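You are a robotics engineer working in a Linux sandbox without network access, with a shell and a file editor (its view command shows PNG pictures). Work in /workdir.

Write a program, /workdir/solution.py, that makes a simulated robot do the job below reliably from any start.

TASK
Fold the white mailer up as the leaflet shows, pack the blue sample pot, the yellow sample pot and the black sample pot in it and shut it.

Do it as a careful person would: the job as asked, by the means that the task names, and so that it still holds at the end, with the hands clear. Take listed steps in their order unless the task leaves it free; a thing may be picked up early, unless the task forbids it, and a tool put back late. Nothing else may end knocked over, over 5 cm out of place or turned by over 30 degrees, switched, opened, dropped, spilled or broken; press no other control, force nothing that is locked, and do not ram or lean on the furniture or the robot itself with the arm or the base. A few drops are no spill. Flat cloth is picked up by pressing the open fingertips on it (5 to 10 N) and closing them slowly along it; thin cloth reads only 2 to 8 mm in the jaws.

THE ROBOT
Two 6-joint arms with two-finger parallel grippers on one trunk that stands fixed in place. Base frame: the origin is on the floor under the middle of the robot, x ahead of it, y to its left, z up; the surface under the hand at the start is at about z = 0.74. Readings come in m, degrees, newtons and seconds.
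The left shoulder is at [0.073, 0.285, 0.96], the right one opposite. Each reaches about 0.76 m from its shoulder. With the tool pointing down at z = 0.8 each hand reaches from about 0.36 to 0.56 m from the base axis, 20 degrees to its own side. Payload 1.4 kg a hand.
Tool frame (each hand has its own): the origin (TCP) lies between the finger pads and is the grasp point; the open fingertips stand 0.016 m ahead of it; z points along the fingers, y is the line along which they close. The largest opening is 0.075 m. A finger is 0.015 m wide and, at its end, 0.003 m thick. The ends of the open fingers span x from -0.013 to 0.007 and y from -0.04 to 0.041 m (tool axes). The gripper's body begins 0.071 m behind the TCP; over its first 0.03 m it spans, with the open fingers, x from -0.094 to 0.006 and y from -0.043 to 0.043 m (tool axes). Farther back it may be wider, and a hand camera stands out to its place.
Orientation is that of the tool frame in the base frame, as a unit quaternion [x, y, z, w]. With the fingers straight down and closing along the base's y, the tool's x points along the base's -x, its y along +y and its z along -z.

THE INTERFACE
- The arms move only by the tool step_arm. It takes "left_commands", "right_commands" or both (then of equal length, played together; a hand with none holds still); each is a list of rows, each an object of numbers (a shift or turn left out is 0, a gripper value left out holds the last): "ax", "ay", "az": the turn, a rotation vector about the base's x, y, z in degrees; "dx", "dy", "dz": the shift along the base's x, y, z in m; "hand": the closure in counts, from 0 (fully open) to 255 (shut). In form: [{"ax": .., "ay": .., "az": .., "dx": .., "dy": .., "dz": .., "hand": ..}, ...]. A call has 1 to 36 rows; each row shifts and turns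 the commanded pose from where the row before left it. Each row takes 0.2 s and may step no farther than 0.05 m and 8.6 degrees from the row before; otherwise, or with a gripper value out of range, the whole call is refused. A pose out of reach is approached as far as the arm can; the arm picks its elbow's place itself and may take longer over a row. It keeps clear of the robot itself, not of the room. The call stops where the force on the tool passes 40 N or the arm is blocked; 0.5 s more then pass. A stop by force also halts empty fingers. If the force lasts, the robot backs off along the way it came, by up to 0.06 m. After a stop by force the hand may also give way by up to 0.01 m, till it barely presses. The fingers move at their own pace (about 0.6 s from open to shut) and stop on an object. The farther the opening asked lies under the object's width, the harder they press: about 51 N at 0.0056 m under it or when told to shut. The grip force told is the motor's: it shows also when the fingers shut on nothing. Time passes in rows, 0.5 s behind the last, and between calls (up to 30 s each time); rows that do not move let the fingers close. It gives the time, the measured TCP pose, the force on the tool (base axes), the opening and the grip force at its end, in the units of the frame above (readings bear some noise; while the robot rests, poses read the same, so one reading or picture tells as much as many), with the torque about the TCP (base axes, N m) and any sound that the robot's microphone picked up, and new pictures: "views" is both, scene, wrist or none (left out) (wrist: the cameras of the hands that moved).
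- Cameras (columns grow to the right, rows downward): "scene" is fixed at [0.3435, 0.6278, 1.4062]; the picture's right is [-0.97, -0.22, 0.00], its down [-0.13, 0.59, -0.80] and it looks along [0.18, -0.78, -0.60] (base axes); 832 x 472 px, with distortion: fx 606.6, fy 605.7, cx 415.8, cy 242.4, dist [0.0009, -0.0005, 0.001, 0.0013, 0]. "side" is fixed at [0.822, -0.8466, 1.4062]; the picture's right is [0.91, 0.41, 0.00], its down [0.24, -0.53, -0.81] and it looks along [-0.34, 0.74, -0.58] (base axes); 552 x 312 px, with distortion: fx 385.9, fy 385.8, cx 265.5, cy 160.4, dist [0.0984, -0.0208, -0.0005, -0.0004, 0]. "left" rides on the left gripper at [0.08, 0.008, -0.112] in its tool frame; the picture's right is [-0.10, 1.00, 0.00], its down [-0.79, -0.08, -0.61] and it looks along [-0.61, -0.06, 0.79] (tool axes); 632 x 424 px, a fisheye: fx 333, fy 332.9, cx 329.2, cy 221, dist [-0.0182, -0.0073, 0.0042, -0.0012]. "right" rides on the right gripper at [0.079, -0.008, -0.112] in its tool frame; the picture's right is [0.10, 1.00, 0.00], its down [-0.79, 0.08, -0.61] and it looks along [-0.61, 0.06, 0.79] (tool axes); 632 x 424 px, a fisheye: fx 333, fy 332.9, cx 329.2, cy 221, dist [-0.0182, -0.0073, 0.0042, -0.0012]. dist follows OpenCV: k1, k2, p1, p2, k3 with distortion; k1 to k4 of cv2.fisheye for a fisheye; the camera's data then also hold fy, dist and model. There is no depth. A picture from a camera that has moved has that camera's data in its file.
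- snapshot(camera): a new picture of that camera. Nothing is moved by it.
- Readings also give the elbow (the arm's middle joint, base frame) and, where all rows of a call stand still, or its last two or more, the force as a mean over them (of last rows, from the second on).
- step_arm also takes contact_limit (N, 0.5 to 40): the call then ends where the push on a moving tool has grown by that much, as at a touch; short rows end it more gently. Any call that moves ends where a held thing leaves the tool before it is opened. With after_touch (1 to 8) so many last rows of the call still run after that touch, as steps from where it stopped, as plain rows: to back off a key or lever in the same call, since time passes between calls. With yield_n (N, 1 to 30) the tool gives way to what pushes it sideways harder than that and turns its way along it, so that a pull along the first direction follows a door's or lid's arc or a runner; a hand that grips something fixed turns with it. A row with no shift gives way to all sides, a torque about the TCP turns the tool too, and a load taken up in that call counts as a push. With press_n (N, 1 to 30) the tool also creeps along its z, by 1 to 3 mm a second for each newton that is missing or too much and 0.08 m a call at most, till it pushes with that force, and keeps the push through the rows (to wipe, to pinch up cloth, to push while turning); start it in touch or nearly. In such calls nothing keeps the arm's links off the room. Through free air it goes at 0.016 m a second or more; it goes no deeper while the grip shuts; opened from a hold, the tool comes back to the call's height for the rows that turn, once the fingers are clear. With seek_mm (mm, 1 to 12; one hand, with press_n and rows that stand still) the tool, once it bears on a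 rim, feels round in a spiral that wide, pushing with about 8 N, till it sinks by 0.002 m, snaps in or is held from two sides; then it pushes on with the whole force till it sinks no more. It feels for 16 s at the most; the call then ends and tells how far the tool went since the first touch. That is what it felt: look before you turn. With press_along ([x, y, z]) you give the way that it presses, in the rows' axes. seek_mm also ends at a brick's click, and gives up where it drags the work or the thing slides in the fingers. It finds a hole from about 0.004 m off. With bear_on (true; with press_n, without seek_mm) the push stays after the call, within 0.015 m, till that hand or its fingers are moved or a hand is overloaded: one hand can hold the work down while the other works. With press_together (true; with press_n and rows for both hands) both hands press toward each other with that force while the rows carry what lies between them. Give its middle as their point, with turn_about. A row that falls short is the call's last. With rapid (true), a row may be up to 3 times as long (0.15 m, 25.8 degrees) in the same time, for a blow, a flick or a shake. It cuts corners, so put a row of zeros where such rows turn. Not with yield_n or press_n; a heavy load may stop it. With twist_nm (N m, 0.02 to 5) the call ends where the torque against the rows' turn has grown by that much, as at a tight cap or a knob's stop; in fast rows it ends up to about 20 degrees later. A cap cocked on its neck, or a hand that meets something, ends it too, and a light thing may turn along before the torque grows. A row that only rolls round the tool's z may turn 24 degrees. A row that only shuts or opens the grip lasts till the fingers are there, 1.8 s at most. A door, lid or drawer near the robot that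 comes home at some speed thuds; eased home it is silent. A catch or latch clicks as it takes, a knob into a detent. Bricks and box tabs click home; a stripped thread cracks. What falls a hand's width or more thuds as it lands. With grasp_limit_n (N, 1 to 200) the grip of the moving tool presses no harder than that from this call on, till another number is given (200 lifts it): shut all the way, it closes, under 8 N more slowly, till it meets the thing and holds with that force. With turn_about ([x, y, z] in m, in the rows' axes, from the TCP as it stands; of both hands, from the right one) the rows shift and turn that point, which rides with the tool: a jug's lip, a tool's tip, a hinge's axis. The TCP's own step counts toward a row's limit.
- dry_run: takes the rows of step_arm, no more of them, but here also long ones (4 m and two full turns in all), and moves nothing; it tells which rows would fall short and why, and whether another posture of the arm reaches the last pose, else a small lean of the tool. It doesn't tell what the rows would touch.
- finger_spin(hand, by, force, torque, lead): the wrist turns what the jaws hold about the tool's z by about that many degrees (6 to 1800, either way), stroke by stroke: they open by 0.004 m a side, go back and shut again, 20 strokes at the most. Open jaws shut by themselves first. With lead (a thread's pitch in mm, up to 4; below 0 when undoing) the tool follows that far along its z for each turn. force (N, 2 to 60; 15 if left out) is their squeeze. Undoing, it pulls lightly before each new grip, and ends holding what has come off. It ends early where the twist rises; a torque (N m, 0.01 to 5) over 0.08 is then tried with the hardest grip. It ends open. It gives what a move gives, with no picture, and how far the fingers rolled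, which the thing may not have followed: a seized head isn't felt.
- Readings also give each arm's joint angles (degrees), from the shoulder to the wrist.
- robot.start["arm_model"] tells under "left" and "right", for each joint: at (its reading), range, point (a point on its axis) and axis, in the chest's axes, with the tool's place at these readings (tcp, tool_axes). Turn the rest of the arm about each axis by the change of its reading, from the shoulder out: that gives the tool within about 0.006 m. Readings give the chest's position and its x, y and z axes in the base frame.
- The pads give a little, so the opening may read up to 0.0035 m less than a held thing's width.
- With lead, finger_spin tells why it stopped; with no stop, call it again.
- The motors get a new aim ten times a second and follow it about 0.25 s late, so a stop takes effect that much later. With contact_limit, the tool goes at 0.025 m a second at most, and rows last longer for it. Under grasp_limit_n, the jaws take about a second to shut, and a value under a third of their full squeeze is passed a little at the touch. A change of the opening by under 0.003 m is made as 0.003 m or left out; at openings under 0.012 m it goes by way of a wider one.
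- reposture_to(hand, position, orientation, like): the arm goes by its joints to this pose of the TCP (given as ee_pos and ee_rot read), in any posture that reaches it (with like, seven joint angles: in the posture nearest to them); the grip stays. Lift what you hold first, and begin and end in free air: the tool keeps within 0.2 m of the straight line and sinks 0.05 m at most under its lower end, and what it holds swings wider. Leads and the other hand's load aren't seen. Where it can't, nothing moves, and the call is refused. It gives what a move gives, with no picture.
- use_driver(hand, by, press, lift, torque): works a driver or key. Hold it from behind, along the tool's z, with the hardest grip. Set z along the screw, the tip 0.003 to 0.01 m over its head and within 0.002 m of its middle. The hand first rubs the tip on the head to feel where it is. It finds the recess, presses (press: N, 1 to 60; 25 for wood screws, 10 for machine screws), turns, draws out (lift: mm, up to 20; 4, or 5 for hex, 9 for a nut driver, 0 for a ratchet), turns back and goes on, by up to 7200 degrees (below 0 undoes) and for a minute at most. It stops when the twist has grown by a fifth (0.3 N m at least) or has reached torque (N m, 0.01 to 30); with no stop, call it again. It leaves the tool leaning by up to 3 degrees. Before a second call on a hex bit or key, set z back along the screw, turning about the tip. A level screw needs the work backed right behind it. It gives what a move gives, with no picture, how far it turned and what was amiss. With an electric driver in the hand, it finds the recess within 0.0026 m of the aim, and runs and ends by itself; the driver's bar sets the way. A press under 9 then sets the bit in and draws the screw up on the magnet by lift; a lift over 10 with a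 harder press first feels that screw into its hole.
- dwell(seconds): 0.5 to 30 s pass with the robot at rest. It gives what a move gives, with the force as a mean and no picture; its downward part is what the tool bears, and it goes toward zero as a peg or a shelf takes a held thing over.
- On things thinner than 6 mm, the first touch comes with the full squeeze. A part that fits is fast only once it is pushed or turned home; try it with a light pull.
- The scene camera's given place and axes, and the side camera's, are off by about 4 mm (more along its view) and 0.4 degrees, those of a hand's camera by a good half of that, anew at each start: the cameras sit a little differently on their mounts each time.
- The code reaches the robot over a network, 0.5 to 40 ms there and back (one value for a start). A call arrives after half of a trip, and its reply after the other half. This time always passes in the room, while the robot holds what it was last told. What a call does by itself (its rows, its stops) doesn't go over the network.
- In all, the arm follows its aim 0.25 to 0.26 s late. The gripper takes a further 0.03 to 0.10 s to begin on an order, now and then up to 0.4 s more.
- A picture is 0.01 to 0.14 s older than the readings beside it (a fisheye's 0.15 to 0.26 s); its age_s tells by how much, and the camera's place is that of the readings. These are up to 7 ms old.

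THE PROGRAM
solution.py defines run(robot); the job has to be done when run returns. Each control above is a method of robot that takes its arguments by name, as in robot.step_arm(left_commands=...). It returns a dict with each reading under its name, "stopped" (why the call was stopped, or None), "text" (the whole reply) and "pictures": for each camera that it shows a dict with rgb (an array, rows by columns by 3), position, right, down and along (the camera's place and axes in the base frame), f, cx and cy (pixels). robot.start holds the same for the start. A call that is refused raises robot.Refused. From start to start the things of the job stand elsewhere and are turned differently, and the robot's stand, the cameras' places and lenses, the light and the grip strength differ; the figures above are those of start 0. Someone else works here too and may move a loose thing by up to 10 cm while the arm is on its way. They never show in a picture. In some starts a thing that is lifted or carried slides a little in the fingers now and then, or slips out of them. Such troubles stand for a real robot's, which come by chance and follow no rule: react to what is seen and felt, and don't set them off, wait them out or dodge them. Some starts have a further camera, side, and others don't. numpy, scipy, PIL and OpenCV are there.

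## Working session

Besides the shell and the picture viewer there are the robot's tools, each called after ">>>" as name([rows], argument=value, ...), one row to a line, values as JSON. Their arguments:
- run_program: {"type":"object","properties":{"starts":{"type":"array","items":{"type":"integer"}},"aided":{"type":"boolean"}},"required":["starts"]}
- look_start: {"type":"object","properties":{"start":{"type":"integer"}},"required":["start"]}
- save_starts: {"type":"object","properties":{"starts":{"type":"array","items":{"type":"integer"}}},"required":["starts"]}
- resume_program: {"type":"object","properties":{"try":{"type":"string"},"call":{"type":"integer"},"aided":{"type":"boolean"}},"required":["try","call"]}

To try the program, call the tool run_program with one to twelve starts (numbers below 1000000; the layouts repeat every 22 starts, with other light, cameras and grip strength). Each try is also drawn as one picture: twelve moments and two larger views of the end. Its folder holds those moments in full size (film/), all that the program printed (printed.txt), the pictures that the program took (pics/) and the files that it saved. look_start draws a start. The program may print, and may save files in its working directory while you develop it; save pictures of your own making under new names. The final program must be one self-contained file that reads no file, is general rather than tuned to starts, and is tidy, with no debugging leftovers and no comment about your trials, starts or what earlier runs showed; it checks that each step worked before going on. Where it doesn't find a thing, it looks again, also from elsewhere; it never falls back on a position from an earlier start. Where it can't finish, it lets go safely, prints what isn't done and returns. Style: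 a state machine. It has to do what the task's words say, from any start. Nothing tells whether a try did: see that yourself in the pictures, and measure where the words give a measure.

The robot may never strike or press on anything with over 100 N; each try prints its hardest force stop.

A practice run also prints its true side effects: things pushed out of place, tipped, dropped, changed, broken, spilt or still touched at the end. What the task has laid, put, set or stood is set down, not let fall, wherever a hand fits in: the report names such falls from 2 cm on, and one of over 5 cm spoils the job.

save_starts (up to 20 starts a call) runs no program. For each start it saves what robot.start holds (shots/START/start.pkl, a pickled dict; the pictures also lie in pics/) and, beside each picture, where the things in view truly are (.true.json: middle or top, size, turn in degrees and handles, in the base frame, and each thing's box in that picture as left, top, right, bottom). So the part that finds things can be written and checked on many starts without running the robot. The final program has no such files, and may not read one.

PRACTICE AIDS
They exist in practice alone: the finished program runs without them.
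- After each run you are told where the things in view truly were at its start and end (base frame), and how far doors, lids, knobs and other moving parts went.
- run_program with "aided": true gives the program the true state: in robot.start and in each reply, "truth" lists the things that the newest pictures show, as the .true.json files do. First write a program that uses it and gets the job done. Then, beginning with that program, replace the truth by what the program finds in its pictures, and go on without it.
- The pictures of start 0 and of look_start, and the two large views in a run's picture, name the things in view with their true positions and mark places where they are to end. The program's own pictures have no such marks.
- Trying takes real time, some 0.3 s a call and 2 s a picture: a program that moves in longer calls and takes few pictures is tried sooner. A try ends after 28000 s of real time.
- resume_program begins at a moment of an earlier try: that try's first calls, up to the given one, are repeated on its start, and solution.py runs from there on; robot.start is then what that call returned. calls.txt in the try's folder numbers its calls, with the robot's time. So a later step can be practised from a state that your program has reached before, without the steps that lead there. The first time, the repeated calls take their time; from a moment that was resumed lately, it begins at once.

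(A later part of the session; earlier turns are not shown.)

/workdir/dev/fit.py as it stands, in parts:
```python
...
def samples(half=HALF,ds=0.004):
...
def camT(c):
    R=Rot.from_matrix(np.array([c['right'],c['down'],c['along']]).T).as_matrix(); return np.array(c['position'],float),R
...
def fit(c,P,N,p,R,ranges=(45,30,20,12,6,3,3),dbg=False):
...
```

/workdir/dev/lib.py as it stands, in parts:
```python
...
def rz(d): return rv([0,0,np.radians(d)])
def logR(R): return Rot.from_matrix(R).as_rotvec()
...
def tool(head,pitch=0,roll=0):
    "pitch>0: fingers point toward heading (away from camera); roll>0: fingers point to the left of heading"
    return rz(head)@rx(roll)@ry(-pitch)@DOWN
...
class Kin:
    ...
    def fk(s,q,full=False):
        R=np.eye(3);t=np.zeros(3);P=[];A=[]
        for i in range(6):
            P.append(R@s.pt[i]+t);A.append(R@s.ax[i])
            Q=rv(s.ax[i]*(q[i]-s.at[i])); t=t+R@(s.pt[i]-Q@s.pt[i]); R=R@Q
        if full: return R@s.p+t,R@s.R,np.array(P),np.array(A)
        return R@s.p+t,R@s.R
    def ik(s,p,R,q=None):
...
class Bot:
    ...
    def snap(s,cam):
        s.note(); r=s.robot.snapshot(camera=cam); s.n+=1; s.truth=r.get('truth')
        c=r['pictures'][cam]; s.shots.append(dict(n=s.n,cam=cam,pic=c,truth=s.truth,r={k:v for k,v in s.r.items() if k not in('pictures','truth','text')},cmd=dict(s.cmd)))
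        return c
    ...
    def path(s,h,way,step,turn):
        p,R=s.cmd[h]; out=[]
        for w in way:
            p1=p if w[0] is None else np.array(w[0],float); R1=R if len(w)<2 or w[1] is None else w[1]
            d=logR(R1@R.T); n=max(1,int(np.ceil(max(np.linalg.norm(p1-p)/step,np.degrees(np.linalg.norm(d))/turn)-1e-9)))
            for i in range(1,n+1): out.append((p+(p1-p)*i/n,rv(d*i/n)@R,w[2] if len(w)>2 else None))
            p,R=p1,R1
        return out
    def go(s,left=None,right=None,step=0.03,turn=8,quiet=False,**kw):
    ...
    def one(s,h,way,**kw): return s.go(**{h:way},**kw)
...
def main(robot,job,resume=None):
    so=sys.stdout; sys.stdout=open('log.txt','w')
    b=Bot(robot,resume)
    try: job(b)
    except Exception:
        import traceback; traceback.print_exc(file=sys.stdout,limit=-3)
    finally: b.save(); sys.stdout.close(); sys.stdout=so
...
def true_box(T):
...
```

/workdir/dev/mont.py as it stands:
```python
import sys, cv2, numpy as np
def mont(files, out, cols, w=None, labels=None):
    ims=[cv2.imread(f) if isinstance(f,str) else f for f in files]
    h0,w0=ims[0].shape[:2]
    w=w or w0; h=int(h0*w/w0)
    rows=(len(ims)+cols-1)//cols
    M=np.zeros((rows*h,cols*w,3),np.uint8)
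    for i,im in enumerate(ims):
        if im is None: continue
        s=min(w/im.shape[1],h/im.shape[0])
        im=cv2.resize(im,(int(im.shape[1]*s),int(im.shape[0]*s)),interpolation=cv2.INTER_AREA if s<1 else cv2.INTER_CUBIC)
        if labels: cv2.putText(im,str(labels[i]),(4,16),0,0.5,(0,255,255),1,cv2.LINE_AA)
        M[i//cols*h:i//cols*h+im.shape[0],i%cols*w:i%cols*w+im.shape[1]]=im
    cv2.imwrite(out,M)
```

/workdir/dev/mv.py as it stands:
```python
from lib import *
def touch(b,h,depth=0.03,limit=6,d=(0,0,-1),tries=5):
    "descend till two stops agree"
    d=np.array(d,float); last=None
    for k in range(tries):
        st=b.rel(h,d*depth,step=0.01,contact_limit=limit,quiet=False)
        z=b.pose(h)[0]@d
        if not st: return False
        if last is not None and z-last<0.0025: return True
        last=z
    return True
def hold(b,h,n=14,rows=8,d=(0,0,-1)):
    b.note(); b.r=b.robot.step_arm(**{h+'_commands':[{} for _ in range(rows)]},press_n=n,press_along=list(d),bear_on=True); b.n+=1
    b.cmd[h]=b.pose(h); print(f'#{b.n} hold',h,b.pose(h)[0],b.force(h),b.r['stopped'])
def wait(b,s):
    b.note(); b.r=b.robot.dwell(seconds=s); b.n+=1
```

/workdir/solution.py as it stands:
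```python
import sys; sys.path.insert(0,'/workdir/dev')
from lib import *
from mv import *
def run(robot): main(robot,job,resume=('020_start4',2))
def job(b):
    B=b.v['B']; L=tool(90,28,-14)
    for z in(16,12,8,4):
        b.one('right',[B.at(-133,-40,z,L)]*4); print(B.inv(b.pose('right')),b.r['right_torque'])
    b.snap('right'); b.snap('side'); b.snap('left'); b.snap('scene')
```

```bash
cd /workdir; python3 dev/v.py -c 2 -w 700 -z .25
```

```text
/workdir/runs/021_start4
#3 t=7.2 r [ 0.2831 -0.0344  0.7713] e=[ 0.5 -0.1  3. ] a=0.6 F=[0.9 1.3 0.9] w=0.0
[-132.4  -40.    19. ] [0.03, 0.0, -0.01]
#4 t=8.6 r [ 0.2837 -0.035   0.7669] e=[ 1.1 -0.7  2.6] a=0.5 F=[-0.3  1.5  0.9] w=0.0
[-131.6  -40.4   14.6] [0.0, 0.04, -0.02]
#5 t=9.9 r [ 0.2838 -0.0351  0.7658] e=[ 1.2 -0.8  5.5] a=0.5 F=[-2.9 -2.1  5.4] w=0.0
[-131.5  -40.5   13.5] [-0.09, 0.12, 0.01]
#6 t=11.2 r [ 0.2836 -0.0348  0.7654] e=[ 1.  -0.5  9.1] a=0.5 F=[-2.8 -1.9 11. ] w=0.0
[-131.8  -40.2   13.1] [-0.2, 0.14, -0.02]
```

View /workdir/dev/m1.png

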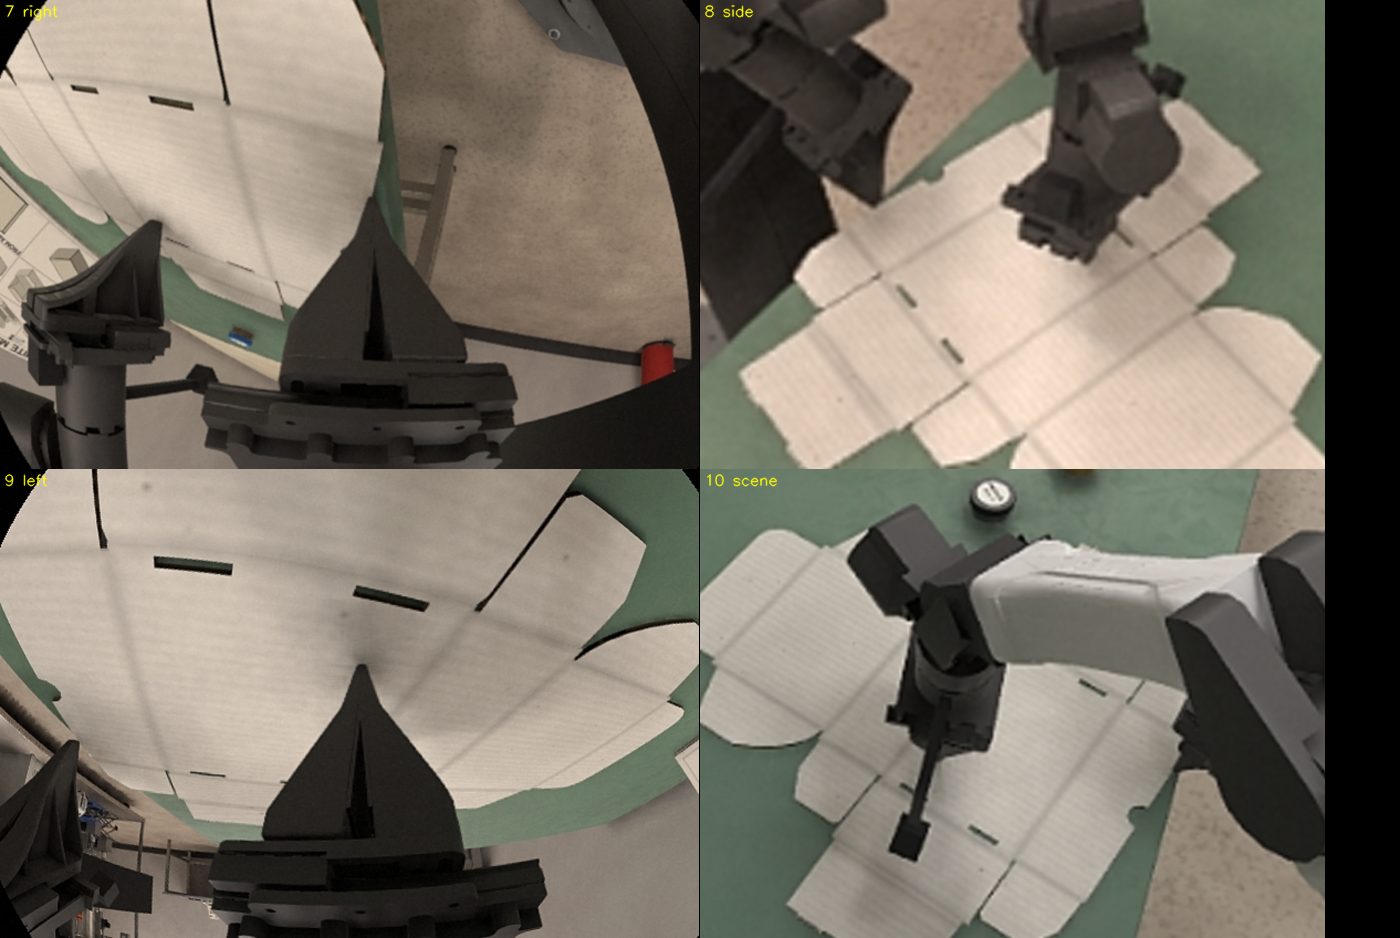

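```bash
cd /workdir; cat dev/cal.py; cat runs/004_start2/solution.py; python3 - <<'E'
import pickle,numpy as np
np.set_printoptions(precision=4,suppress=True,linewidth=200)
for i in(2,4):
    s=pickle.load(open(f'/workdir/shots/{i}/start.pkl','rb')); 
    if i==2: print(s.keys()); print({k:v for k,v in s['pictures']['left'].items() if k!='rgb'})
    for h in('left','right'): print(s['arm_model'][h])
E
```

```text
import sys; sys.path.insert(0,'/workdir/dev')
from fit import *
st=pickle.load(open('shots/2/start.pkl','rb'))
for run,B in(('004_start2',boxT(.3222,.0644,-86.8)),('004_start24',boxT(.3222,.0646,-86.8))):
  S=pickle.load(open(f'runs/{run}/fit.pkl','rb'))
  for h in('right','left'):
    K=Kin(st,h); D=[]
    for s in S[:32]:
        if s['cam']!=h or s['fit'][2]<100 or s['fit'][3]>.6: continue
        r=s['r']; q=np.radians(np.array(r[h+'_joint angles'])[J]); p=np.array(r[h+'_ee_pos']); R=Rot.from_quat(r[h+'_ee_rot']).as_matrix()
        pf,Rf,P,A=K.fk(q,True); cp,cR=camT(s['pic']); tp,tR=B[0]+B[1]@s['fit'][0],B[1]@s['fit'][1]
        dR=tR@cR.T; tcp=tp+dR@(p-cp)
        # gravity torque, unit masses at the links
        com=[(P[1]+P[2])/2,(P[2]+P[3])/2,P[4],p+R@[-.04,0,-.1]]; ms=[1.4,1.,.8,.8]; first=[1,2,3,5]
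        tau=np.array([sum(A[j]@np.cross(c-P[j],[0,0,-9.8*m]) for c,m,f in zip(com,ms,first) if j<=f) for j in range(6)])
        Jm=np.vstack([np.cross(A,p-P).T,A.T]); F=np.r_[r[h+'_ft_force'],r[h+'_torque']]
        qc,_,_=K.ik(s['cmd'][h][0]+pf-p,s['cmd'][h][1],q)
        D.append(dict(e=np.r_[tcp-p,logR(dR)],J=Jm,tau=tau,R=R,fr=Jm.T@F,lag=qc-q,fk=pf-p,q=q))
    print(run,h,len(D),'raw rms',np.sqrt(np.mean([d['e']**2 for d in D],0))*[1e3,1e3,1e3,57,57,57],'fk',np.abs([d['fk'] for d in D]).max(0))
    W=np.array([1e3,1e3,1e3,200,200,200])
    def feats(d,kind):
        R=d['R']; F=[d['J']*.02,np.block([[R*.002,0*R],[0*R,R*.005]])]
        if 'b' in kind: F.append(np.block([[np.eye(3)*.003,0*R],[0*R,np.eye(3)*.003]]))
        if 'g' in kind: F.append(d['J']*d['tau']*.01)
        if 's' in kind: F.append(d['J']*np.tanh(d['tau']/.05)*.01)
        if 'f' in kind: F.append(d['J']*np.tanh(d['lag']/.001)*.01)
        if 'k' in kind: F.append(d['J']*(d['q']-K.at)*.01)
        return np.hstack(F)*W[:,None]
    for kind in('','b','g','gs','gf','gk','gsf','bgsfk'):
        X=[feats(d,kind) for d in D]; Y=[d['e']*W for d in D]; E=[]
        for i in range(len(D)):
            A=np.vstack(X[:i]+X[i+1:]); y=np.concatenate(Y[:i]+Y[i+1:]); x=np.linalg.solve(A.T@A+np.eye(A.shape[1]),A.T@y); E.append((Y[i]-X[i]@x)/W)
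        print('  ',kind,(np.sqrt(np.mean(np.square(E),0))*[1e3,1e3,1e3,57,57,57]).round(2),end=' ')
        if kind=='gsf': print('\n      off',np.degrees(x[:6]*.02).round(2),'cam',(x[6:9]*2).round(1),np.degrees(x[9:12]*.005).round(2),'g',np.degrees(x[12:18]*.01).round(2),'s',np.degrees(x[18:24]*.01).round(2),'f',np.degrees(x[24:]*.01).round(2),end='')
        print()
import sys; sys.path.insert(0,'/workdir/dev')
from lib import *
def run(robot):
    b=Bot(robot)
    try: job(b)
    finally: b.save()
def job(b):
    # calibration pictures of the blank from many postures
    rng=np.random.default_rng(0)
    b.go(left=[([0.25,0.4,0.95],tool(0))])
    for h,sg in(('right',-1),('left',1)):
        k=0
        while k<16:
            p=np.array([rng.uniform(.28,.48),0.04+sg*rng.uniform(-.03,.22),rng.uniform(.8,.92)])
            R=tool(-sg*rng.uniform(-20,130),rng.uniform(-25,35),rng.uniform(-35,35))
            q,e,m=b.kin[h].ik(p,R,b.q(h))
            cp=p+R@[.08,0,-.112]; al=R@[-.61,0,.79]; d=np.array([.36,.064,.74])-cp
            if e>1e-4 or m<8 or cp[0]<.22 or d@al/np.linalg.norm(d)<.85 or (d@(R@[-.79,0,-.61]))/np.linalg.norm(d)>.1: continue
            b.one(h,[(p,R,255 if k%2 else 0)]); b.snap(h); k+=1
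        b.one(h,[([0.3,sg*.4,0.95],tool(0))])
    b.snap('scene'); b.snap('side')
    # gripper shape
    b.go(left=[([0.36,0.1,0.82],tool(-90,30),0)],right=[([0.36,-0.12,0.92],tool(0),0)])
    b.snap('left')
    b.go(right=[(None,tool(90),0)]); b.snap('left')
    b.go(right=[(None,tool(90),255)]*5); b.snap('left')
dict_keys(['stopped', 'text', 'time_s', 'left_ee_pos', 'left_ee_rot', 'left_ft_force', 'left_torque', 'left_gripper_width', 'left_finger_force', 'left_joint angles', 'left_elbow', 'right_ee_pos', 'right_ee_rot', 'right_ft_force', 'right_torque', 'right_gripper_width', 'right_finger_force', 'right_joint angles', 'right_elbow', 'chest position', 'chest axes', 'pictures', 'arm_model'])
{'position': array([0.2212, 0.1537, 1.0891]), 'right': array([0.0971, 0.9953, 0.0063]), 'down': array([ 0.7836, -0.0804,  0.616 ]), 'along': array([ 0.6136, -0.0548, -0.7877]), 'f': 333.0, 'cx': 329.2, 'cy': 221.0, 'fy': 332.9, 'dist': array([-0.0182, -0.0073,  0.0042, -0.0012]), 'model': 'fisheye', 'age_s': 0.198}
{'at': [28.35, 11.08, 0.0, 92.86, 75.91, 90.38, 28.37], 'range': [[-148.0, 173.0], [-88.0, 118.0], [0.0, 0.0], [2.0, 175.0], [-88.0, 88.0], [2.0, 178.0], [-118.0, 118.0]], 'point': [[0.06, 0.3, -0.0409], [0.0776, 0.2905, 0.0], [0.0776, 0.2905, 0.0], [0.1222, 0.2664, 0.2591], [0.3442, 0.1466, 0.2583], [0.3792, 0.1278, 0.1844], [0.3446, 0.1467, 0.149]], 'axis': [[0.0, 0.0, -1.0], [0.4748, 0.8801, 0.0], [0.0, 0.0, 0.0], [0.4748, 0.8801, 0.0], [0.4748, 0.8801, 0.0], [0.8801, -0.4748, 0.0026], [-0.0054, -0.0046, 1.0]], 'slides': [False, False, False, False, False, False, False], 'tcp': [0.3013, 0.1473, 0.0178], 'tool_axes': [[-1.0, -0.0003, -0.0054], [-0.0003, 1.0, 0.0046], [0.0054, 0.0046, -1.0]]}
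{'at': [-29.03, 5.21, 0.0, 92.5, 81.75, 91.1, -28.9], 'range': [[-148.0, 173.0], [-88.0, 118.0], [0.0, 0.0], [2.0, 175.0], [-88.0, 88.0], [2.0, 178.0], [-118.0, 118.0]], 'point': [[0.06, -0.3, -0.0409], [0.0775, -0.3097, 0.0], [0.0775, -0.3097, 0.0], [0.0984, -0.3213, 0.2629], [0.3178, -0.443, 0.2895], [0.3529, -0.4626, 0.2159], [0.3183, -0.4442, 0.1802]], 'axis': [[0.0, 0.0, 1.0], [0.4853, 0.8743, 0.0], [0.0, 0.0, 0.0], [0.4853, 0.8743, 0.0], [0.4853, 0.8743, 0.0], [-0.8743, 0.4853, -0.0094], [-0.0011, -0.0214, -0.9998]], 'slides': [False, False, False, False, False, False, False], 'tcp': [0.2742, -0.4469, 0.0493], 'tool_axes': [[-1.0, 0.0025, 0.001], [0.0025, 0.9998, -0.0214], [-0.0011, -0.0214, -0.9998]]}
{'at': [31.34, 16.65, 0.0, 91.61, 71.45, 90.41, 31.46], 'range': [[-148.0, 173.0], [-88.0, 118.0], [0.0, 0.0], [2.0, 175.0], [-88.0, 88.0], [2.0, 178.0], [-118.0, 118.0]], 'point': [[0.06, 0.3, -0.0409], [0.0771, 0.2896, 0.0], [0.0771, 0.2896, 0.0], [0.1417, 0.2502, 0.2529], [0.3564, 0.1194, 0.2332], [0.3905, 0.0987, 0.1594], [0.3571, 0.1194, 0.1239]], 'axis': [[0.0, 0.0, -1.0], [0.5201, 0.8541, 0.0], [0.0, 0.0, 0.0], [0.5201, 0.8541, 0.0], [0.5201, 0.8541, 0.0], [0.8541, -0.5201, 0.0052], [-0.0081, -0.0033, 1.0]], 'slides': [False, False, False, False, False, False, False], 'tcp': [0.3141, 0.1197, -0.0075], 'tool_axes': [[-1.0, -0.002, -0.0081], [-0.0021, 1.0, 0.0033], [0.0081, 0.0033, -1.0]]}
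{'at': [18.45, 17.01, 0.0, 91.25, 71.45, 89.52, 18.45], 'range': [[-148.0, 173.0], [-88.0, 118.0], [0.0, 0.0], [2.0, 175.0], [-88.0, 88.0], [2.0, 178.0], [-118.0, 118.0]], 'point': [[0.06, -0.3, -0.0409], [0.079, -0.2936, 0.0], [0.079, -0.2936, 0.0], [0.1522, -0.2692, 0.2525], [0.3908, -0.1896, 0.2327], [0.4286, -0.1771, 0.1589], [0.3912, -0.1892, 0.1234]], 'axis': [[0.0, 0.0, 1.0], [-0.3164, 0.9486, 0.0], [0.0, 0.0, 0.0], [-0.3164, 0.9486, 0.0], [-0.3164, 0.9486, 0.0], [-0.9486, -0.3164, -0.0052], [0.0023, 0.0096, -1.0]], 'slides': [False, False, False, False, False, False, False], 'tcp': [0.3475, -0.1879, -0.0077], 'tool_axes': [[-1.0, 0.0001, -0.0023], [0.0001, 1.0, 0.0096], [0.0023, 0.0096, -1.0]]}
```

```bash
cd /workdir; python3 dev/cal.py
```

```text
004_start2 right 16 raw rms [2.6307 2.7295 3.1854 0.4746 1.3664 0.5126] fk [0.0005 0.0006 0.0007]
    [1.9  2.12 2.88 0.49 0.61 0.35] 
   b [1.47 2.01 2.2  0.38 0.45 0.35] 
   g [1.82 1.88 2.53 0.48 0.47 0.34] 
   gs [1.81 1.94 2.51 0.49 0.49 0.35] 
   gf [1.76 2.01 2.73 0.49 0.46 0.34] 
   gk [1.83 1.69 2.5  0.49 0.48 0.36] 
   gsf [1.87 2.08 2.81 0.51 0.46 0.34] 
      off [ 0.24 -2.11  1.29 -1.53  0.72  0.41] cam [-1.9  1.7 -0.1] [ 0.02  0.11 -0.  ] g [ 0.    0.19 -0.09  0.77  0.09  0.02] s [ 0.   -0.53  0.32 -0.1   0.09  0.42] f [ 0.02 -0.2  -0.15 -0.29 -0.05 -0.12]
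   bgsfk [1.45 1.83 2.72 0.36 0.31 0.34] 
004_start2 left 16 raw rms [3.5061 3.0337 4.3358 0.9208 2.2646 1.0964] fk [0.0006 0.0003 0.0005]
    [1.64 3.03 1.67 0.53 0.63 0.72] 
   b [1.68 3.   1.65 0.49 0.57 0.73] 
   g [1.75 2.82 1.49 0.49 0.48 0.75] 
   gs [1.68 2.86 1.52 0.48 0.51 0.74] 
   gf [1.72 2.84 1.9  0.46 0.52 0.75] 
   gk [1.77 2.63 1.43 0.49 0.47 0.59] 
   gsf [1.58 2.93 1.88 0.49 0.56 0.78] 
      off [ 0.95 -1.83  0.47 -1.66  1.46  1.55] cam [ 0.9  3.3 -2.5] [-0.12 -0.46 -0.15] g [ 0.    0.11  0.13  0.65  0.61 -0.01] s [ 0.   -0.46  0.12  0.16  0.05 -0.18] f [-0.14  0.04  0.03 -0.02 -0.22 -0.33]
   bgsfk [1.61 2.54 1.51 0.36 0.46 0.69] 
004_start24 right 16 raw rms [3.0516 3.4349 3.6824 0.3225 1.345  0.4886] fk [0.0005 0.0003 0.0006]
    [1.72 1.7  2.74 0.43 0.51 0.29] 
   b [1.24 1.67 2.   0.28 0.33 0.2 ] 
   g [1.68 1.6  2.27 0.43 0.46 0.28] 
   gs [1.75 1.65 2.31 0.44 0.46 0.28] 
   gf [2.04 1.87 2.56 0.42 0.47 0.29] 
   gk [1.73 1.57 2.3  0.44 0.5  0.3 ] 
   gsf [2.14 1.96 2.61 0.43 0.47 0.3 ] 
      off [ 0.26 -1.88  1.45 -1.54  0.63  0.4 ] cam [-2.8  2.3 -1.5] [ 0.23  0.11 -0.01] g [ 0.    0.18 -0.15  0.71  0.09  0.01] s [ 0.   -0.47  0.36 -0.04  0.09  0.21] f [ 0.   -0.14  0.04  0.02  0.05  0.07]
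   bgsfk [1.46 1.9  2.49 0.24 0.29 0.17] 
004_start24 left 16 raw rms [4.0668 6.9947 4.5346 1.1045 2.0994 1.289 ] fk [0.0005 0.0005 0.0005]
    [1.65 2.88 1.52 0.5  0.64 0.84] 
   b [1.53 2.91 1.62 0.44 0.58 0.83] 
   g [1.75 2.68 1.44 0.5  0.51 0.85] 
   gs [1.69 2.7  1.49 0.47 0.53 0.83] 
   gf [2.05 2.5  1.5  0.5  0.6  0.7 ] 
   gk [1.63 2.44 1.39 0.55 0.51 0.76] 
   gsf [2.02 2.56 1.55 0.46 0.6  0.64] 
      off [ 0.93 -1.32  0.47 -2.03  1.56  1.57] cam [-5.3  1.5  4.6] [-0.07 -0.11 -0.12] g [ 0.    0.09  0.11  0.61  0.38 -0.07] s [ 0.   -0.33  0.12  0.14 -0.03 -1.45] f [-0.21 -0.09 -0.01 -0.03 -0.19 -0.68]
   bgsfk [1.86 2.34 1.45 0.45 0.51 0.67] 
```

```bash
cd /workdir; cat > solution.py <<'E'
import sys; sys.path.insert(0,'/workdir/dev')
from lib import *
from mv import *
from shape import arm
def run(robot): main(robot,job)
def job(b):
    B=true_box(b.r['truth']); b.v['B']=B
    rng=np.random.default_rng(0)
    b.go(left=[([0.25,0.4,0.95],tool(0))],right=[([0.25,-0.4,0.95],tool(0))])
    for h,sg in(('right',-1),('left',1)):
        k=0
        while k<22:
            p=np.array([rng.uniform(.28,.54),sg*rng.uniform(-.06,.2),rng.uniform(.79,.9)])
            R=tool(-sg*rng.uniform(-20,140),rng.uniform(-25,40),rng.uniform(-35,35))
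            q,e,m=b.kin[h].ik(p,R,b.q(h))
            cp=p+R@[.08,0,-.112]; al=R@[-.61,0,.79]; d=B.p+[.04,0,0]-cp
            if e>1e-4 or m<8 or cp[0]<.22 or d@al/np.linalg.norm(d)<.8 or (d@(R@[-.79,0,-.61]))/np.linalg.norm(d)>.15 or cp[0]>.6: continue
            b.one(h,[(p,R,255 if k%2 else 0)],quiet=True); wait(b,.6); b.snap(h); k+=1
            if k%7==0:
                for s in(1,-1):
                    p1,R1=b.kin[h].fk(q+s*np.radians([3,-2,-2,3,4,5])); b.one(h,[(p1,R1),(p,R)],quiet=True); wait(b,.6); b.snap(h)
        b.one(h,[([0.3,sg*.4,0.95],tool(0))])
E
python3 dev/fake.py 4
```

```text
calls 171 ok
```

>>> run_program(starts=[4], aided=true)

```text
start 4: the program ran to its end; ended at 185 s after 171 calls; force stops 0; side effects: none; picture: runs/022_start4/film.png
truly, at the start (base frame, m): white mailer middle [0.427, -0.021, 0.741], turned -105.0 degrees; blue sample pot middle [0.575, 0.373, 0.752], turned 164.0 degrees; white mailer inside top [0.431, -0.022, 0.743], turned -105.0 degrees; yellow sample pot middle [0.455, -0.353, 0.752], turned 140.0 degrees; black sample pot middle [0.515, -0.263, 0.752], turned 137.0 degrees; white mailer right inner wall middle [0.377, -0.209, 0.741], turned to 0.0 degrees (shut 90.0, open 0.0); white mailer right wall top middle [0.386, -0.176, 0.741], turned to 0.0 degrees (shut 90.0, open 0.0); white mailer left front ear middle [0.369, 0.116, 0.741], turned to -0.0 degrees (shut 90.0, open 0.0); white mailer right outer wall middle [0.395, -0.142, 0.741], turned to 0.0 degrees (shut 90.0, open 0.0); white mailer right front ear middle [0.308, -0.111, 0.741], turned to -0.0 degrees (shut 90.0, open 0.0); white mailer front wall middle [0.338, 0.003, 0.741], turned to 0.0 degrees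 (shut 90.0, open 0.0); white mailer right back ear middle [0.486, -0.158, 0.741], turned to 0.0 degrees (shut 90.0, open 0.0); white mailer left outer wall middle [0.459, 0.1, 0.741], turned to 0.0 degrees (shut 90.0, open 0.0); white mailer left wall top middle [0.468, 0.133, 0.741], turned to 0.0 degrees (shut 90.0, open 0.0); white mailer left inner wall middle [0.477, 0.166, 0.741], turned to 0.0 degrees (shut 90.0, open 0.0); white mailer back wall middle [0.517, -0.045, 0.741], turned to -0.0 degrees (shut 90.0, open 0.0)
truly, at the end (base frame, m): white mailer middle [0.427, -0.021, 0.741], turned -105.0 degrees; blue sample pot middle [0.575, 0.373, 0.752], turned 164.0 degrees; white mailer inside top [0.431, -0.022, 0.743], turned -105.0 degrees; yellow sample pot middle [0.455, -0.353, 0.752], turned 140.0 degrees; black sample pot middle [0.515, -0.263, 0.752], turned 137.0 degrees; white mailer right inner wall middle [0.377, -0.209, 0.741], turned to 0.0 degrees (shut 90.0, open 0.0); white mailer right wall top middle [0.386, -0.176, 0.741], turned to 0.0 degrees (shut 90.0, open 0.0); white mailer right outer wall middle [0.395, -0.142, 0.741], turned to 0.0 degrees (shut 90.0, open 0.0); white mailer right front ear middle [0.308, -0.111, 0.741], turned to -0.0 degrees (shut 90.0, open 0.0); white mailer left front ear middle [0.369, 0.116, 0.741], turned to -0.0 degrees (shut 90.0, open 0.0); white mailer left inner wall middle [0.477, 0.166, 0.741], turned to 0.0 degrees (shut 90.0, open 0.0); white mailer right back ear middle [0.486, -0.158, 0.741], turned to 0.0 degrees (shut 90.0, open 0.0); white mailer left wall top middle [0.468, 0.133, 0.741], turned to 0.0 degrees (shut 90.0, open 0.0); white mailer left outer wall middle [0.459, 0.1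, 0.741], turned to 0.0 degrees (shut 90.0, open 0.0); white mailer right lid wing middle [0.579, -0.171, 0.741], turned to 0.0 degrees (shut 90.0, open 0.0); white mailer front wall middle [0.338, 0.003, 0.741], turned to 0.0 degrees (shut 90.0, open 0.0)
truly, parts that move: white mailer right inner wall turns from 90 (shut) to 0 (open) degrees: 0 at the start, 0 to 0 on the way, 0 at the end; white mailer right wall top turns from 90 (shut) to 0 (open) degrees: 0 at the start, 0 to 0 on the way, 0 at the end; white mailer left front ear turns from 90 (shut) to 0 (open) degrees: -0 at the start, -0 to -0 on the way, -0 at the end; white mailer right outer wall turns from 90 (shut) to 0 (open) degrees: 0 at the start, 0 to 0 on the way, 0 at the end; white mailer right front ear turns from 90 (shut) to 0 (open) degrees: -0 at the start, -0 to -0 on the way, -0 at the end; white mailer front wall turns from 90 (shut) to 0 (open) degrees: 0 at the start, 0 to 0 on the way, 0 at the end; white mailer right back ear turns from 90 (shut) to 0 (open) degrees: 0 at the start, 0 to 0 on the way, 0 at the end; white mailer left outer wall turns from 90 (shut) to 0 (open) degrees: 0 at the start, 0 to 0 on the way, 0 at the end
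```

```bash
cd /workdir; cat > dev/cal2.py <<'E'
import sys; sys.path.insert(0,'/workdir/dev')
from fit import *
run='runs/022_start4'; S=pickle.load(open(run+'/shots.pkl','rb')); cmd,kin,v=pickle.loads(list(pickle.load(open(run+'/state.pkl','rb')).values())[-1]); B=(v['B'].p,v['B'].R@rz(-90))
if not os.path.exists(run+'/fit.pkl'):
    P,N=samples()
    for s in S:
        c=s['pic']; p,R=camT(c); p,R=B[1].T@(p-B[0]),B[1].T@R
        p1,R1,n,e,_=fit(c,P,N,p,R,ranges=(45,30,30,20,20,12,6,3,3)); s['fit']=(p1,R1,n,e)
    pickle.dump(S,open(run+'/fit.pkl','wb'))
S=pickle.load(open(run+'/fit.pkl','rb')); rec=pickle.load(open(run+'/rec.pkl','rb'))
for h in('right','left'):
    K=kin[h]; D=[]; qp=None
    for s in S:
        if s['cam']!=h: continue
        r=s['r']; q=np.radians(np.array(r[h+'_joint angles'])[J]); p=np.array(r[h+'_ee_pos']); R=Rot.from_quat(r[h+'_ee_rot']).as_matrix()
        pf,Rf,P,A=K.fk(q,True); cp,cR=camT(s['pic']); tp,tR=B[0]+B[1]@s['fit'][0],B[1]@s['fit'][1]
        dR=tR@cR.T; tcp=tp+dR@(p-cp)
        com=[(P[1]+P[2])/2,(P[2]+P[3])/2,P[4],p+R@[-.03,0,-.1]]; ms=[1.4,1.,.8,.8]; first=[1,2,3,5]
        tau=np.array([sum(A[j]@np.cross(c-P[j],[0,0,-9.8*m]) for c,m,f in zip(com,ms,first) if j<=f) for j in range(6)])
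        Jm=np.vstack([np.cross(A,p-P).T,A.T]); e=np.r_[tcp-p,logR(dR)]
        qc,_,_=K.ik(s['cmd'][h][0]+pf-p,s['cmd'][h][1],q)
        print(h[0],s['n'],s['fit'][2],round(s['fit'][3],2),(e*[1e3,1e3,1e3,57,57,57]).round(1),'dq',np.degrees(np.linalg.solve(Jm,e)).round(1),'tau',tau[1:].round(1),'lag',np.degrees(qc-q).round(1))
        if s['fit'][2]>100 and s['fit'][3]<.6: D.append(dict(e=e,J=Jm,tau=tau,R=R,lag=qc-q,q=q,p=p))
    W=np.array([1e3,1e3,1e3,200,200,200])
    def feats(d,kind):
        R=d['R']; F=[d['J']*.03,np.block([[R*.002,0*R],[0*R,R*.005]])]
        X=-np.cross(np.eye(3),d['p']-B[0]).T
        if 'b' in kind: F.append(np.block([[np.eye(3)*.003,np.cross(np.eye(3),d['p']-B[0]).T*.01],[0*R,np.eye(3)*.01]]))
        if 'g' in kind: F.append(d['J']*d['tau']*.01)
        if 's' in kind: F.append(d['J']*np.tanh(d['tau']/.03)*.01)
        if 'f' in kind: F.append(d['J']*np.tanh(d['lag']/.001)*.01)
        if 'k' in kind: F.append(d['J']*(d['q']-K.at)*.01)
        if 'h' in kind: F+=[d['J']*np.sin(d['q'])*.01,d['J']*np.cos(d['q'])*.01]
        return np.hstack(F)*W[:,None]
    for kind in('','b','bg','bs','bgs','bgf','bgk','bgh','bgsf','bgsfk'):
        X=[feats(d,kind) for d in D]; Y=[d['e']*W for d in D]; E=[]
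        for i in range(len(D)):
            A=np.vstack(X[:i]+X[i+1:]); y=np.concatenate(Y[:i]+Y[i+1:]); x=np.linalg.solve(A.T@A+.5*np.eye(A.shape[1]),A.T@y); E.append((Y[i]-X[i]@x)/W)
        print('  ',kind,(np.sqrt(np.mean(np.square(E),0))*[1e3,1e3,1e3,57,57,57]).round(2),end=' ')
        if kind=='bgsf': print('\n      off',np.degrees(x[:6]*.03).round(2),'cam',(x[6:9]*2).round(1),np.degrees(x[9:12]*.005).round(2),'base',(x[12:15]*3).round(1),np.degrees(x[15:18]*.01).round(2),'\n g',np.degrees(x[18:24]*.01).round(2),'s',np.degrees(x[24:30]*.01).round(2),'f',np.degrees(x[30:]*.01).round(2),end='')
        print()
E
python3 dev/cal2.py
```

```text
r 4 163 0.13 [ -2.8 -13.6  -8.4  -2.2   1.2   0.8] dq [-1.2  0.2  0.7  1.2 -0.4 -2.2] tau [ 9.7  4.9  1.2  0.  -0.1] lag [-0.1  0.5 -0.4 -0.6  0.1 -0.1]
r 7 264 0.21 [ -1.5 -12.3  -3.3  -2.4   1.2   0.3] dq [-0.8  0.3 -0.3  2.3  0.7 -1.5] tau [ 8.7  4.8  0.8  0.  -0. ] lag [ 0.1 -0.3  0.1  0.1 -0.2 -0.1]
r 10 121 0.14 [  2.5 -12.9  -0.5  -2.3   1.6   0.6] dq [-1.2  0.9 -1.9  3.7  0.3 -1.9] tau [11.3  5.4  0.7 -0.1  0. ] lag [-0.2  0.2  0.   0.1 -0.2 -0.3]
r 13 268 0.18 [-2.  -5.7  1.8 -1.7  1.9  0.7] dq [-0.3  1.  -1.8  3.1  0.4 -1.2] tau [ 8.5  5.6  0.6 -0.1  0. ] lag [-0.4 -0.1 -0.1  0.1 -0.1  0. ]
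r 16 178 0.24 [  4.7 -14.5  -3.1  -2.8   0.1   0.2] dq [-1.1 -0.1  1.3  0.4  0.8 -1.9] tau [10.3  5.2  0.7 -0.3  0.1] lag [-0.1  0.3 -0.4 -0.2 -0.1 -0.6]
r 19 254 0.21 [-4.8 -3.6 -1.4 -0.8  1.7  0.3] dq [-0.3  0.3 -0.7  2.6  0.3 -0.9] tau [ 5.7  4.6  0.8  0.2 -0.1] lag [-0.3 -0.2  0.3 -0.5 -0.7 -0.1]
r 22 281 0.21 [ 2.2 -6.6  2.3 -0.4  1.6  0.4] dq [-0.8  1.9 -3.3  3.9  0.5 -1.3] tau [10.2  4.6 -0.1  0.2 -0.1] lag [ 0.1  0.6 -0.8  0.6  0.1 -0.4]
r 25 284 0.21 [ 2.  -5.   2.6 -0.4  1.6  0.6] dq [-0.5  1.9 -3.4  3.9  0.5 -1.3] tau [10.2  4.7 -0.1  0.2 -0.1] lag [-0.1  0.5 -0.3  0.1 -0.4 -0.2]
r 28 277 0.19 [ 2.2 -6.3  2.2 -0.4  1.6  0.4] dq [-0.8  1.9 -3.4  3.9  0.5 -1.4] tau [10.2  4.6 -0.1  0.2 -0.1] lag [ 0.1 -0.3 -0.3  0.3  0.2  0.2]
r 31 152 0.22 [ 7.6 -3.5  3.8 -2.4  1.4  0.4] dq [-0.8  2.7 -4.5  4.2  1.1 -0.9] tau [10.1  4.7 -0.2 -0.2 -0. ] lag [ 0.1 -0.2 -0.2  0.2  0.2 -0.2]
r 34 264 0.15 [ 2.3 -5.9  1.4 -2.2  1.9  0.6] dq [-1.   1.9 -2.6  3.5  0.4 -1.8] tau [ 4.1  5.6  0.8 -0.1  0. ] lag [-0.3 -0.4  0.2  0.1 -0.5  0.1]
r 37 248 0.24 [ 4.9 -8.1  3.7 -2.8  1.3  0.2] dq [-0.9  2.  -3.3  3.9  0.9 -1.2] tau [10.7  5.3  0.2 -0.2  0. ] lag [ 0.2  0.1  0.5 -0.4 -0.1  0.2]
r 40 202 0.24 [ -9.5 -16.8  -6.1  -2.3   2.2   0.9] dq [-0.7 -8.3 17.8 -6.4  0.3 -1.8] tau [14.1  5.8  0.6  0.  -0. ] lag [-0.1  3.9 -5.8  3.4 -0.3  0.3]
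r 43 229 0.18 [ 3.9 -7.   1.6 -1.3  1.   0.6] dq [-0.7  1.3 -3.2  3.8  0.2 -1.6] tau [11.3  5.6  0.8  0.1 -0. ] lag [-0.3 -0.8  1.3 -0.7 -0.7 -0.8]
r 46 167 0.25 [ 3.1 -6.6 -3.1 -2.2  2.2  0.4] dq [-0.8  1.9 -3.7  5.   0.3 -1.3] tau [10.6  5.5  0.9 -0.1  0. ] lag [ 0.1 -0.5  0.4 -0.4  0.2 -0.6]
r 49 124 0.12 [  2.4 -14.4  -4.2  -2.3   1.7   0.6] dq [-1.4  0.7 -1.4  3.6 -0.3 -2.2] tau [11.7  5.7  1.1 -0.1  0. ] lag [ 0.   0.6 -0.4 -0.2  0.   0.2]
r 52 125 0.15 [  1.5 -12.6  -4.2  -2.4   1.7   0.8] dq [-1.2  0.7 -1.4  3.6 -0.3 -2.2] tau [11.7  5.7  1.1 -0.1  0. ] lag [-0.3  0.6  0.   0.3 -0.6 -0.5]
r 55 125 0.12 [  2.1 -14.3  -4.6  -2.3   1.7   0.7] dq [-1.4  0.7 -1.4  3.5 -0.3 -2.2] tau [11.7  5.6  1.1 -0.1  0. ] lag [ 0.  -0.6 -0.1  0.1  0.  -0.1]
r 58 195 0.24 [-4.6 -7.1 -1.9 -1.5  1.6  0.7] dq [-0.3  0.5 -0.8  2.5  0.6 -1.2] tau [ 9.9  5.7  0.6  0.1 -0. ] lag [-0.1 -0.6  0.3 -0.  -0.3  0.4]
r 61 164 0.24 [ 8.8 -9.6  3.6 -3.   0.7  0. ] dq [-1.3  1.7 -2.8  3.6  1.4 -1.2] tau [10.9  4.5 -0.1 -0.2  0. ] lag [ 0.  -0.   0.5 -0.3 -0.  -0.7]
r 64 154 0.1 [ 1.3 -9.9 -4.5 -1.7  1.9  0.5] dq [-1.1  1.4 -2.6  4.7 -0.2 -2.1] tau [10.   6.   1.1  0.1  0. ] lag [-0.4  1.  -1.1  0.9 -0.8 -0.8]
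r 67 312 0.18 [-1.  -6.7 -0.3 -1.2  1.9  0.6] dq [-0.9  1.4 -1.9  3.3  0.2 -1.8] tau [ 5.5  5.4  0.7  0.1 -0. ] lag [-0.7 -0.1  0.7 -0.3 -0.3 -0.4]
r 70 192 0.19 [-1.9 -8.2 -1.7 -1.9  1.9  0.5] dq [-0.7  0.7 -1.2  2.7  0.1 -1.5] tau [ 9.1  5.8  1.  -0.1  0. ] lag [-0.3  0.   0.6 -0.5 -0.2 -0.3]
r 73 164 0.15 [ -1.5 -11.1  -1.8  -2.1   1.4   0.6] dq [-0.6  0.4 -0.1  1.5  0.6 -1.5] tau [12.3  5.7  0.5 -0.2  0. ] lag [-0.2  0.1  0.3 -0.3  0.  -0.3]
r 76 281 0.15 [ 0.6 -9.1 -3.4 -2.5  1.5  0.6] dq [-1.5  0.6 -0.8  2.6 -0.5 -2.3] tau [ 3.9  5.1  1.3 -0.1  0.1] lag [-0.8 -0.2  0.4 -0.5 -1.1 -1. ]
r 79 280 0.14 [ 0.7 -9.  -3.4 -2.5  1.5  0.6] dq [-1.5  0.6 -0.8  2.5 -0.6 -2.3] tau [ 3.9  5.1  1.3 -0.1  0.1] lag [-0.4  0.4  0.3 -0.7 -0.8 -0.7]
r 82 281 0.16 [  1.2 -10.3  -3.6  -2.5   1.5   0.4] dq [-1.8  0.6 -0.8  2.5 -0.6 -2.3] tau [ 3.9  5.   1.3 -0.1  0.1] lag [-0.1 -0.4 -0.1  0.1 -0.2 -0.3]
r 85 145 0.16 [  3.6 -12.5   0.7  -2.5   1.6   0.3] dq [-1.1  1.5 -2.8  3.9  0.6 -1.6] tau [12.5  5.5  0.5 -0.2  0. ] lag [-0.1  0.3 -0.1  0.2 -0.2 -0.5]
    [2.78 3.09 1.95 0.27 0.44 0.31] 
   b [2.57 2.44 1.47 0.24 0.3  0.21] 
   bg [2.42 2.28 1.54 0.28 0.29 0.2 ] 
   bs [2.45 2.33 1.48 0.26 0.28 0.2 ] 
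   bgs [2.44 2.27 1.54 0.28 0.29 0.19] 
   bgf [2.4  2.23 1.69 0.29 0.33 0.19] 
   bgk [2.34 1.83 1.61 0.21 0.26 0.23] 
   bgh [2.48 1.97 1.77 0.23 0.29 0.25] 
   bgsf [2.4  2.2  1.69 0.31 0.32 0.19] 
      off [-0.83  0.79 -0.2   2.35 -0.2  -0.61] cam [ 2.1 -2.5 -3.8] [-0.14 -0.11  0.01] base [8.3 2.9 3.6] [-0.44 -1.29  0.71] 
 g [ 0.    0.03 -0.03  0.17 -0.73  0.03] s [ 0.    0.09 -0.02  0.25  0.09  0.11] f [-0.04  0.05 -0.08  0.11  0.06 -0.08]
   bgsfk [2.37 1.78 1.75 0.24 0.29 0.25] 
l 89 226 0.24 [ 2.6  0.1 -5.2  0.9 -0.7 -1.3] dq [ 0.2  1.  -0.8 -0.2  1.  -1.2] tau [12.5  5.6  0.5  0.1 -0. ] lag [ 0.2 -0.1  0.5 -0.3  0.1  0.4]
l 92 252 0.23 [ 3.1 -1.4 -2.4  1.4 -1.  -1.2] dq [ 0.4  0.8 -0.9  0.   0.8 -1.7] tau [ 8.6  4.5  1.3  0.1 -0. ] lag [ 0.1 -0.3  0.1 -0.2 -0.1 -0. ]
l 95 250 0.15 [ 2.  -4.   0.8  1.1 -0.6 -1.4] dq [ 0.7  0.4 -0.7  0.2  0.7 -1.3] tau [ 9.9  5.5  1.1 -0.   0. ] lag [-0.   0.5 -0.5  0.4  0.3  0.1]
l 98 226 0.21 [ 2.9 -3.4 -0.1  0.7 -1.4 -0.9] dq [ 0.9  0.4 -0.4 -0.5  1.2 -0.6] tau [6.  5.6 0.8 0.2 0. ] lag [ 0.4 -0.3 -0.1 -0.  -0.3  0.2]
l 101 240 0.25 [ 2.7  1.4 -4.1  0.7 -0.6 -1.6] dq [ 0.   0.3  0.4 -0.9  0.6 -1.7] tau [11.9  5.7  0.5 -0.   0. ] lag [ 0.3  0.1 -0.   0.1  0.2  0.4]
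l 104 227 0.24 [ 1.6 -3.1 -0.7  0.9 -0.5 -1.5] dq [ 0.7  0.4 -0.4 -0.1  0.8 -1. ] tau [10.5  5.6  0.6 -0.   0. ] lag [ 0.  -0.4  0.2 -0.6 -0.3 -0.1]
l 107 227 0.21 [ 1.8 -1.2 -1.7  0.9 -0.9 -1.4] dq [ 0.5  0.3 -0.3 -0.3  0.7 -1.2] tau [ 8.8  4.8  0.7  0.2 -0. ] lag [ 0.1 -0.6  0.2 -0.3 -0.1  0.6]
l 110 225 0.19 [ 2.2 -1.4 -1.5  0.9 -0.9 -1.4] dq [ 0.6  0.4 -0.4 -0.4  0.8 -1.1] tau [ 8.7  4.9  0.7  0.2 -0. ] lag [ 0.3  0.1  0.4 -0.5  0.2  0.5]
l 113 226 0.23 [ 2.5  0.5 -2.   0.9 -0.9 -1.1] dq [ 0.3  0.4 -0.3 -0.4  0.7 -1.2] tau [ 8.7  4.8  0.7  0.2 -0. ] lag [ 0.6 -0.4 -0.2  0.   0.7  0.8]
l 116 273 0.19 [ 3.6 -1.7 -2.   0.9 -0.6 -1.3] dq [ 0.4  0.9 -0.6 -0.4  0.8 -1.3] tau [ 8.7  5.3  0.7 -0.1  0. ] lag [ 0.3 -0.1 -0.1 -0.1  0.3  0.1]
l 119 276 0.15 [ 2.5 -2.4 -0.7  1.3 -0.1 -1.2] dq [ 0.4  1.  -1.   0.1  0.8 -1.2] tau [10.   5.3  0.6 -0.3  0.1] lag [ 0.2  0.3 -0.1  0.1  0.1 -0. ]
l 122 195 0.18 [ 2.3 -5.2 -2.3 -0.3 -1.4 -1.5] dq [ 0.8 -0.1  0.2 -1.2  0.3 -0.6] tau [10.7  4.3 -0.4  0.2 -0. ] lag [-0.   0.7 -1.   0.9 -0.6 -0.1]
l 125 234 0.24 [ 2.1 -4.1 -1.4  1.5 -0.2 -1.2] dq [ 0.6  1.3 -1.3  0.4  1.  -1. ] tau [10.4  5.5  0.6 -0.3  0.1] lag [ 0.3  0.7 -0.8  0.8  0.2  0.5]
l 128 212 0.25 [ 2.9 -1.9 -3.1  0.2 -0.6 -1.6] dq [ 0.5  0.5 -0.3 -0.8  0.6 -1. ] tau [10.8  4.9 -0.  -0.   0. ] lag [ 0.  -0.6  0.6 -0.5 -0.2  0.4]
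l 131 157 0.11 [ 3.3 -4.5 -4.3  0.5 -0.1 -1.3] dq [ 0.3  2.  -2.6  0.6  0.6 -1. ] tau [12.1  5.  -0.1 -0.2  0. ] lag [-0.1  0.2 -0.1  0.   0.1 -0.4]
l 134 258 0.25 [ 2.5 -2.1 -3.6  1.2 -1.3 -1.5] dq [ 0.5  1.  -0.6 -0.4  1.  -1.8] tau [ 8.3  5.6  1.1  0.1 -0. ] lag [-0.1 -0.5  0.5 -0.9 -0.2  0.6]
l 137 255 0.24 [ 2.9 -1.8 -3.9  1.2 -1.3 -1.4] dq [ 0.4  1.  -0.6 -0.5  0.9 -1.8] tau [ 8.3  5.6  1.1  0.1 -0. ] lag [-0.2  0.5 -0.  -0.3 -0.3 -0.3]
l 140 259 0.25 [ 3.8 -0.5 -3.7  1.2 -1.2 -1.2] dq [ 0.2  1.  -0.6 -0.4  0.8 -1.8] tau [ 8.3  5.5  1.1  0.1 -0. ] lag [ 0.2 -0.5 -0.2  0.2  0.2  0.2]
l 143 203 0.24 [ 1.7 -5.  -1.8  1.1 -0.5 -1.6] dq [ 0.7  1.2 -1.8  0.8  0.8 -1.3] tau [12.4  5.9  0.8 -0.   0. ] lag [-0.1  0.   0.4 -0.3  0.2 -0.1]
l 146 269 0.21 [ 3.4 -3.1 -2.9  1.1 -1.4 -1.1] dq [ 0.7  1.2 -0.8 -0.4  1.3 -1.4] tau [ 6.7  5.8  1.1  0.  -0. ] lag [ 0.3 -0.5  0.3 -0.2  0.4  0.6]
l 149 246 0.24 [ 2.2 -3.3 -1.7  1.2 -1.1 -1.2] dq [ 0.7  0.6 -0.8  0.   1.1 -1.3] tau [10.3  5.8  1.1  0.1 -0. ] lag [ 0.  -0.1  0.6 -0.3  0.1  0.5]
l 152 258 0.18 [ 3.2 -4.6 -0.9  0.7 -1.1 -1.2] dq [ 1.1  1.  -0.6 -0.7  1.2 -0.5] tau [5.1 5.3 0.7 0.  0. ] lag [-0.1 -0.3  0.5 -0.1  0.2 -0.4]
l 155 279 0.23 [ 3.  -3.2 -3.6  0.9 -1.5 -1.4] dq [ 0.9  0.9 -0.6 -0.7  1.3 -1.1] tau [ 7.5  5.3  0.8  0.2 -0. ] lag [-0.   0.2  0.1 -0.8 -0.2  0.3]
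l 158 241 0.25 [ 2.2 -4.1 -3.   0.8 -1.4 -1.3] dq [ 0.9  0.7 -0.7 -0.4  1.2 -0.9] tau [ 9.1  5.2  0.7  0.2 -0. ] lag [-0.1  0.2  0.  -0.3 -0.1  0. ]
l 161 236 0.25 [ 3.8 -1.7 -2.3  1.3 -1.2 -1.2] dq [ 0.4  1.  -1.   0.1  0.9 -1.7] tau [ 8.7  5.2  1.2  0.  -0. ] lag [ 0.2  0.2  0.2 -0.8  0.5  0.1]
l 164 241 0.25 [ 2.5 -2.8 -2.   1.3 -1.2 -1.3] dq [ 0.6  0.9 -1.   0.2  1.  -1.7] tau [ 8.7  5.2  1.2  0.  -0. ] lag [-0.2  0.7  0.2 -0.6 -0.2 -0.3]
l 167 234 0.25 [ 3.7 -1.6 -2.7  1.3 -1.2 -1.1] dq [ 0.4  1.  -1.   0.1  0.9 -1.7] tau [ 8.8  5.1  1.2  0.  -0. ] lag [ 0.1 -0.3 -0.3  0.2  0.2  0.2]
l 170 221 0.25 [ 2.1 -2.4 -0.4  1.  -0.6 -1.5] dq [ 0.7  0.4 -0.5 -0.1  0.8 -1.2] tau [ 8.9  5.3  0.8  0.  -0. ] lag [ 0.   0.6  0.  -0.3  0.3  0.4]
    [0.97 1.17 1.33 0.23 0.24 0.26] 
   b [0.73 1.17 0.63 0.16 0.18 0.14] 
   bg [0.69 1.06 0.56 0.13 0.1  0.14] 
   bs [0.7  1.05 0.62 0.1  0.13 0.14] 
   bgs [0.71 1.01 0.58 0.1  0.1  0.14] 
   bgf [0.59 0.86 0.57 0.14 0.11 0.13] 
   bgk [0.62 1.09 0.54 0.13 0.11 0.15] 
   bgh [0.61 1.1  0.57 0.13 0.11 0.16] 
   bgsf [0.58 0.82 0.57 0.11 0.1  0.13] 
      off [ 0.08 -0.28  0.13 -0.08  0.14 -1.43] cam [-1.5  0.7  1. ] [ 0.13 -0.01  0.03] base [ 3.4 -2.9  0.8] [ 0.31 -0.89 -0.01] 
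 g [ 0.    0.07 -0.02  0.15  0.21 -0.01] s [ 0.   -0.03  0.01  0.19  0.09  0.06] f [-0.11 -0.02  0.    0.02  0.   -0.01]
   bgsfk [0.46 0.8  0.56 0.13 0.1  0.13] 
```

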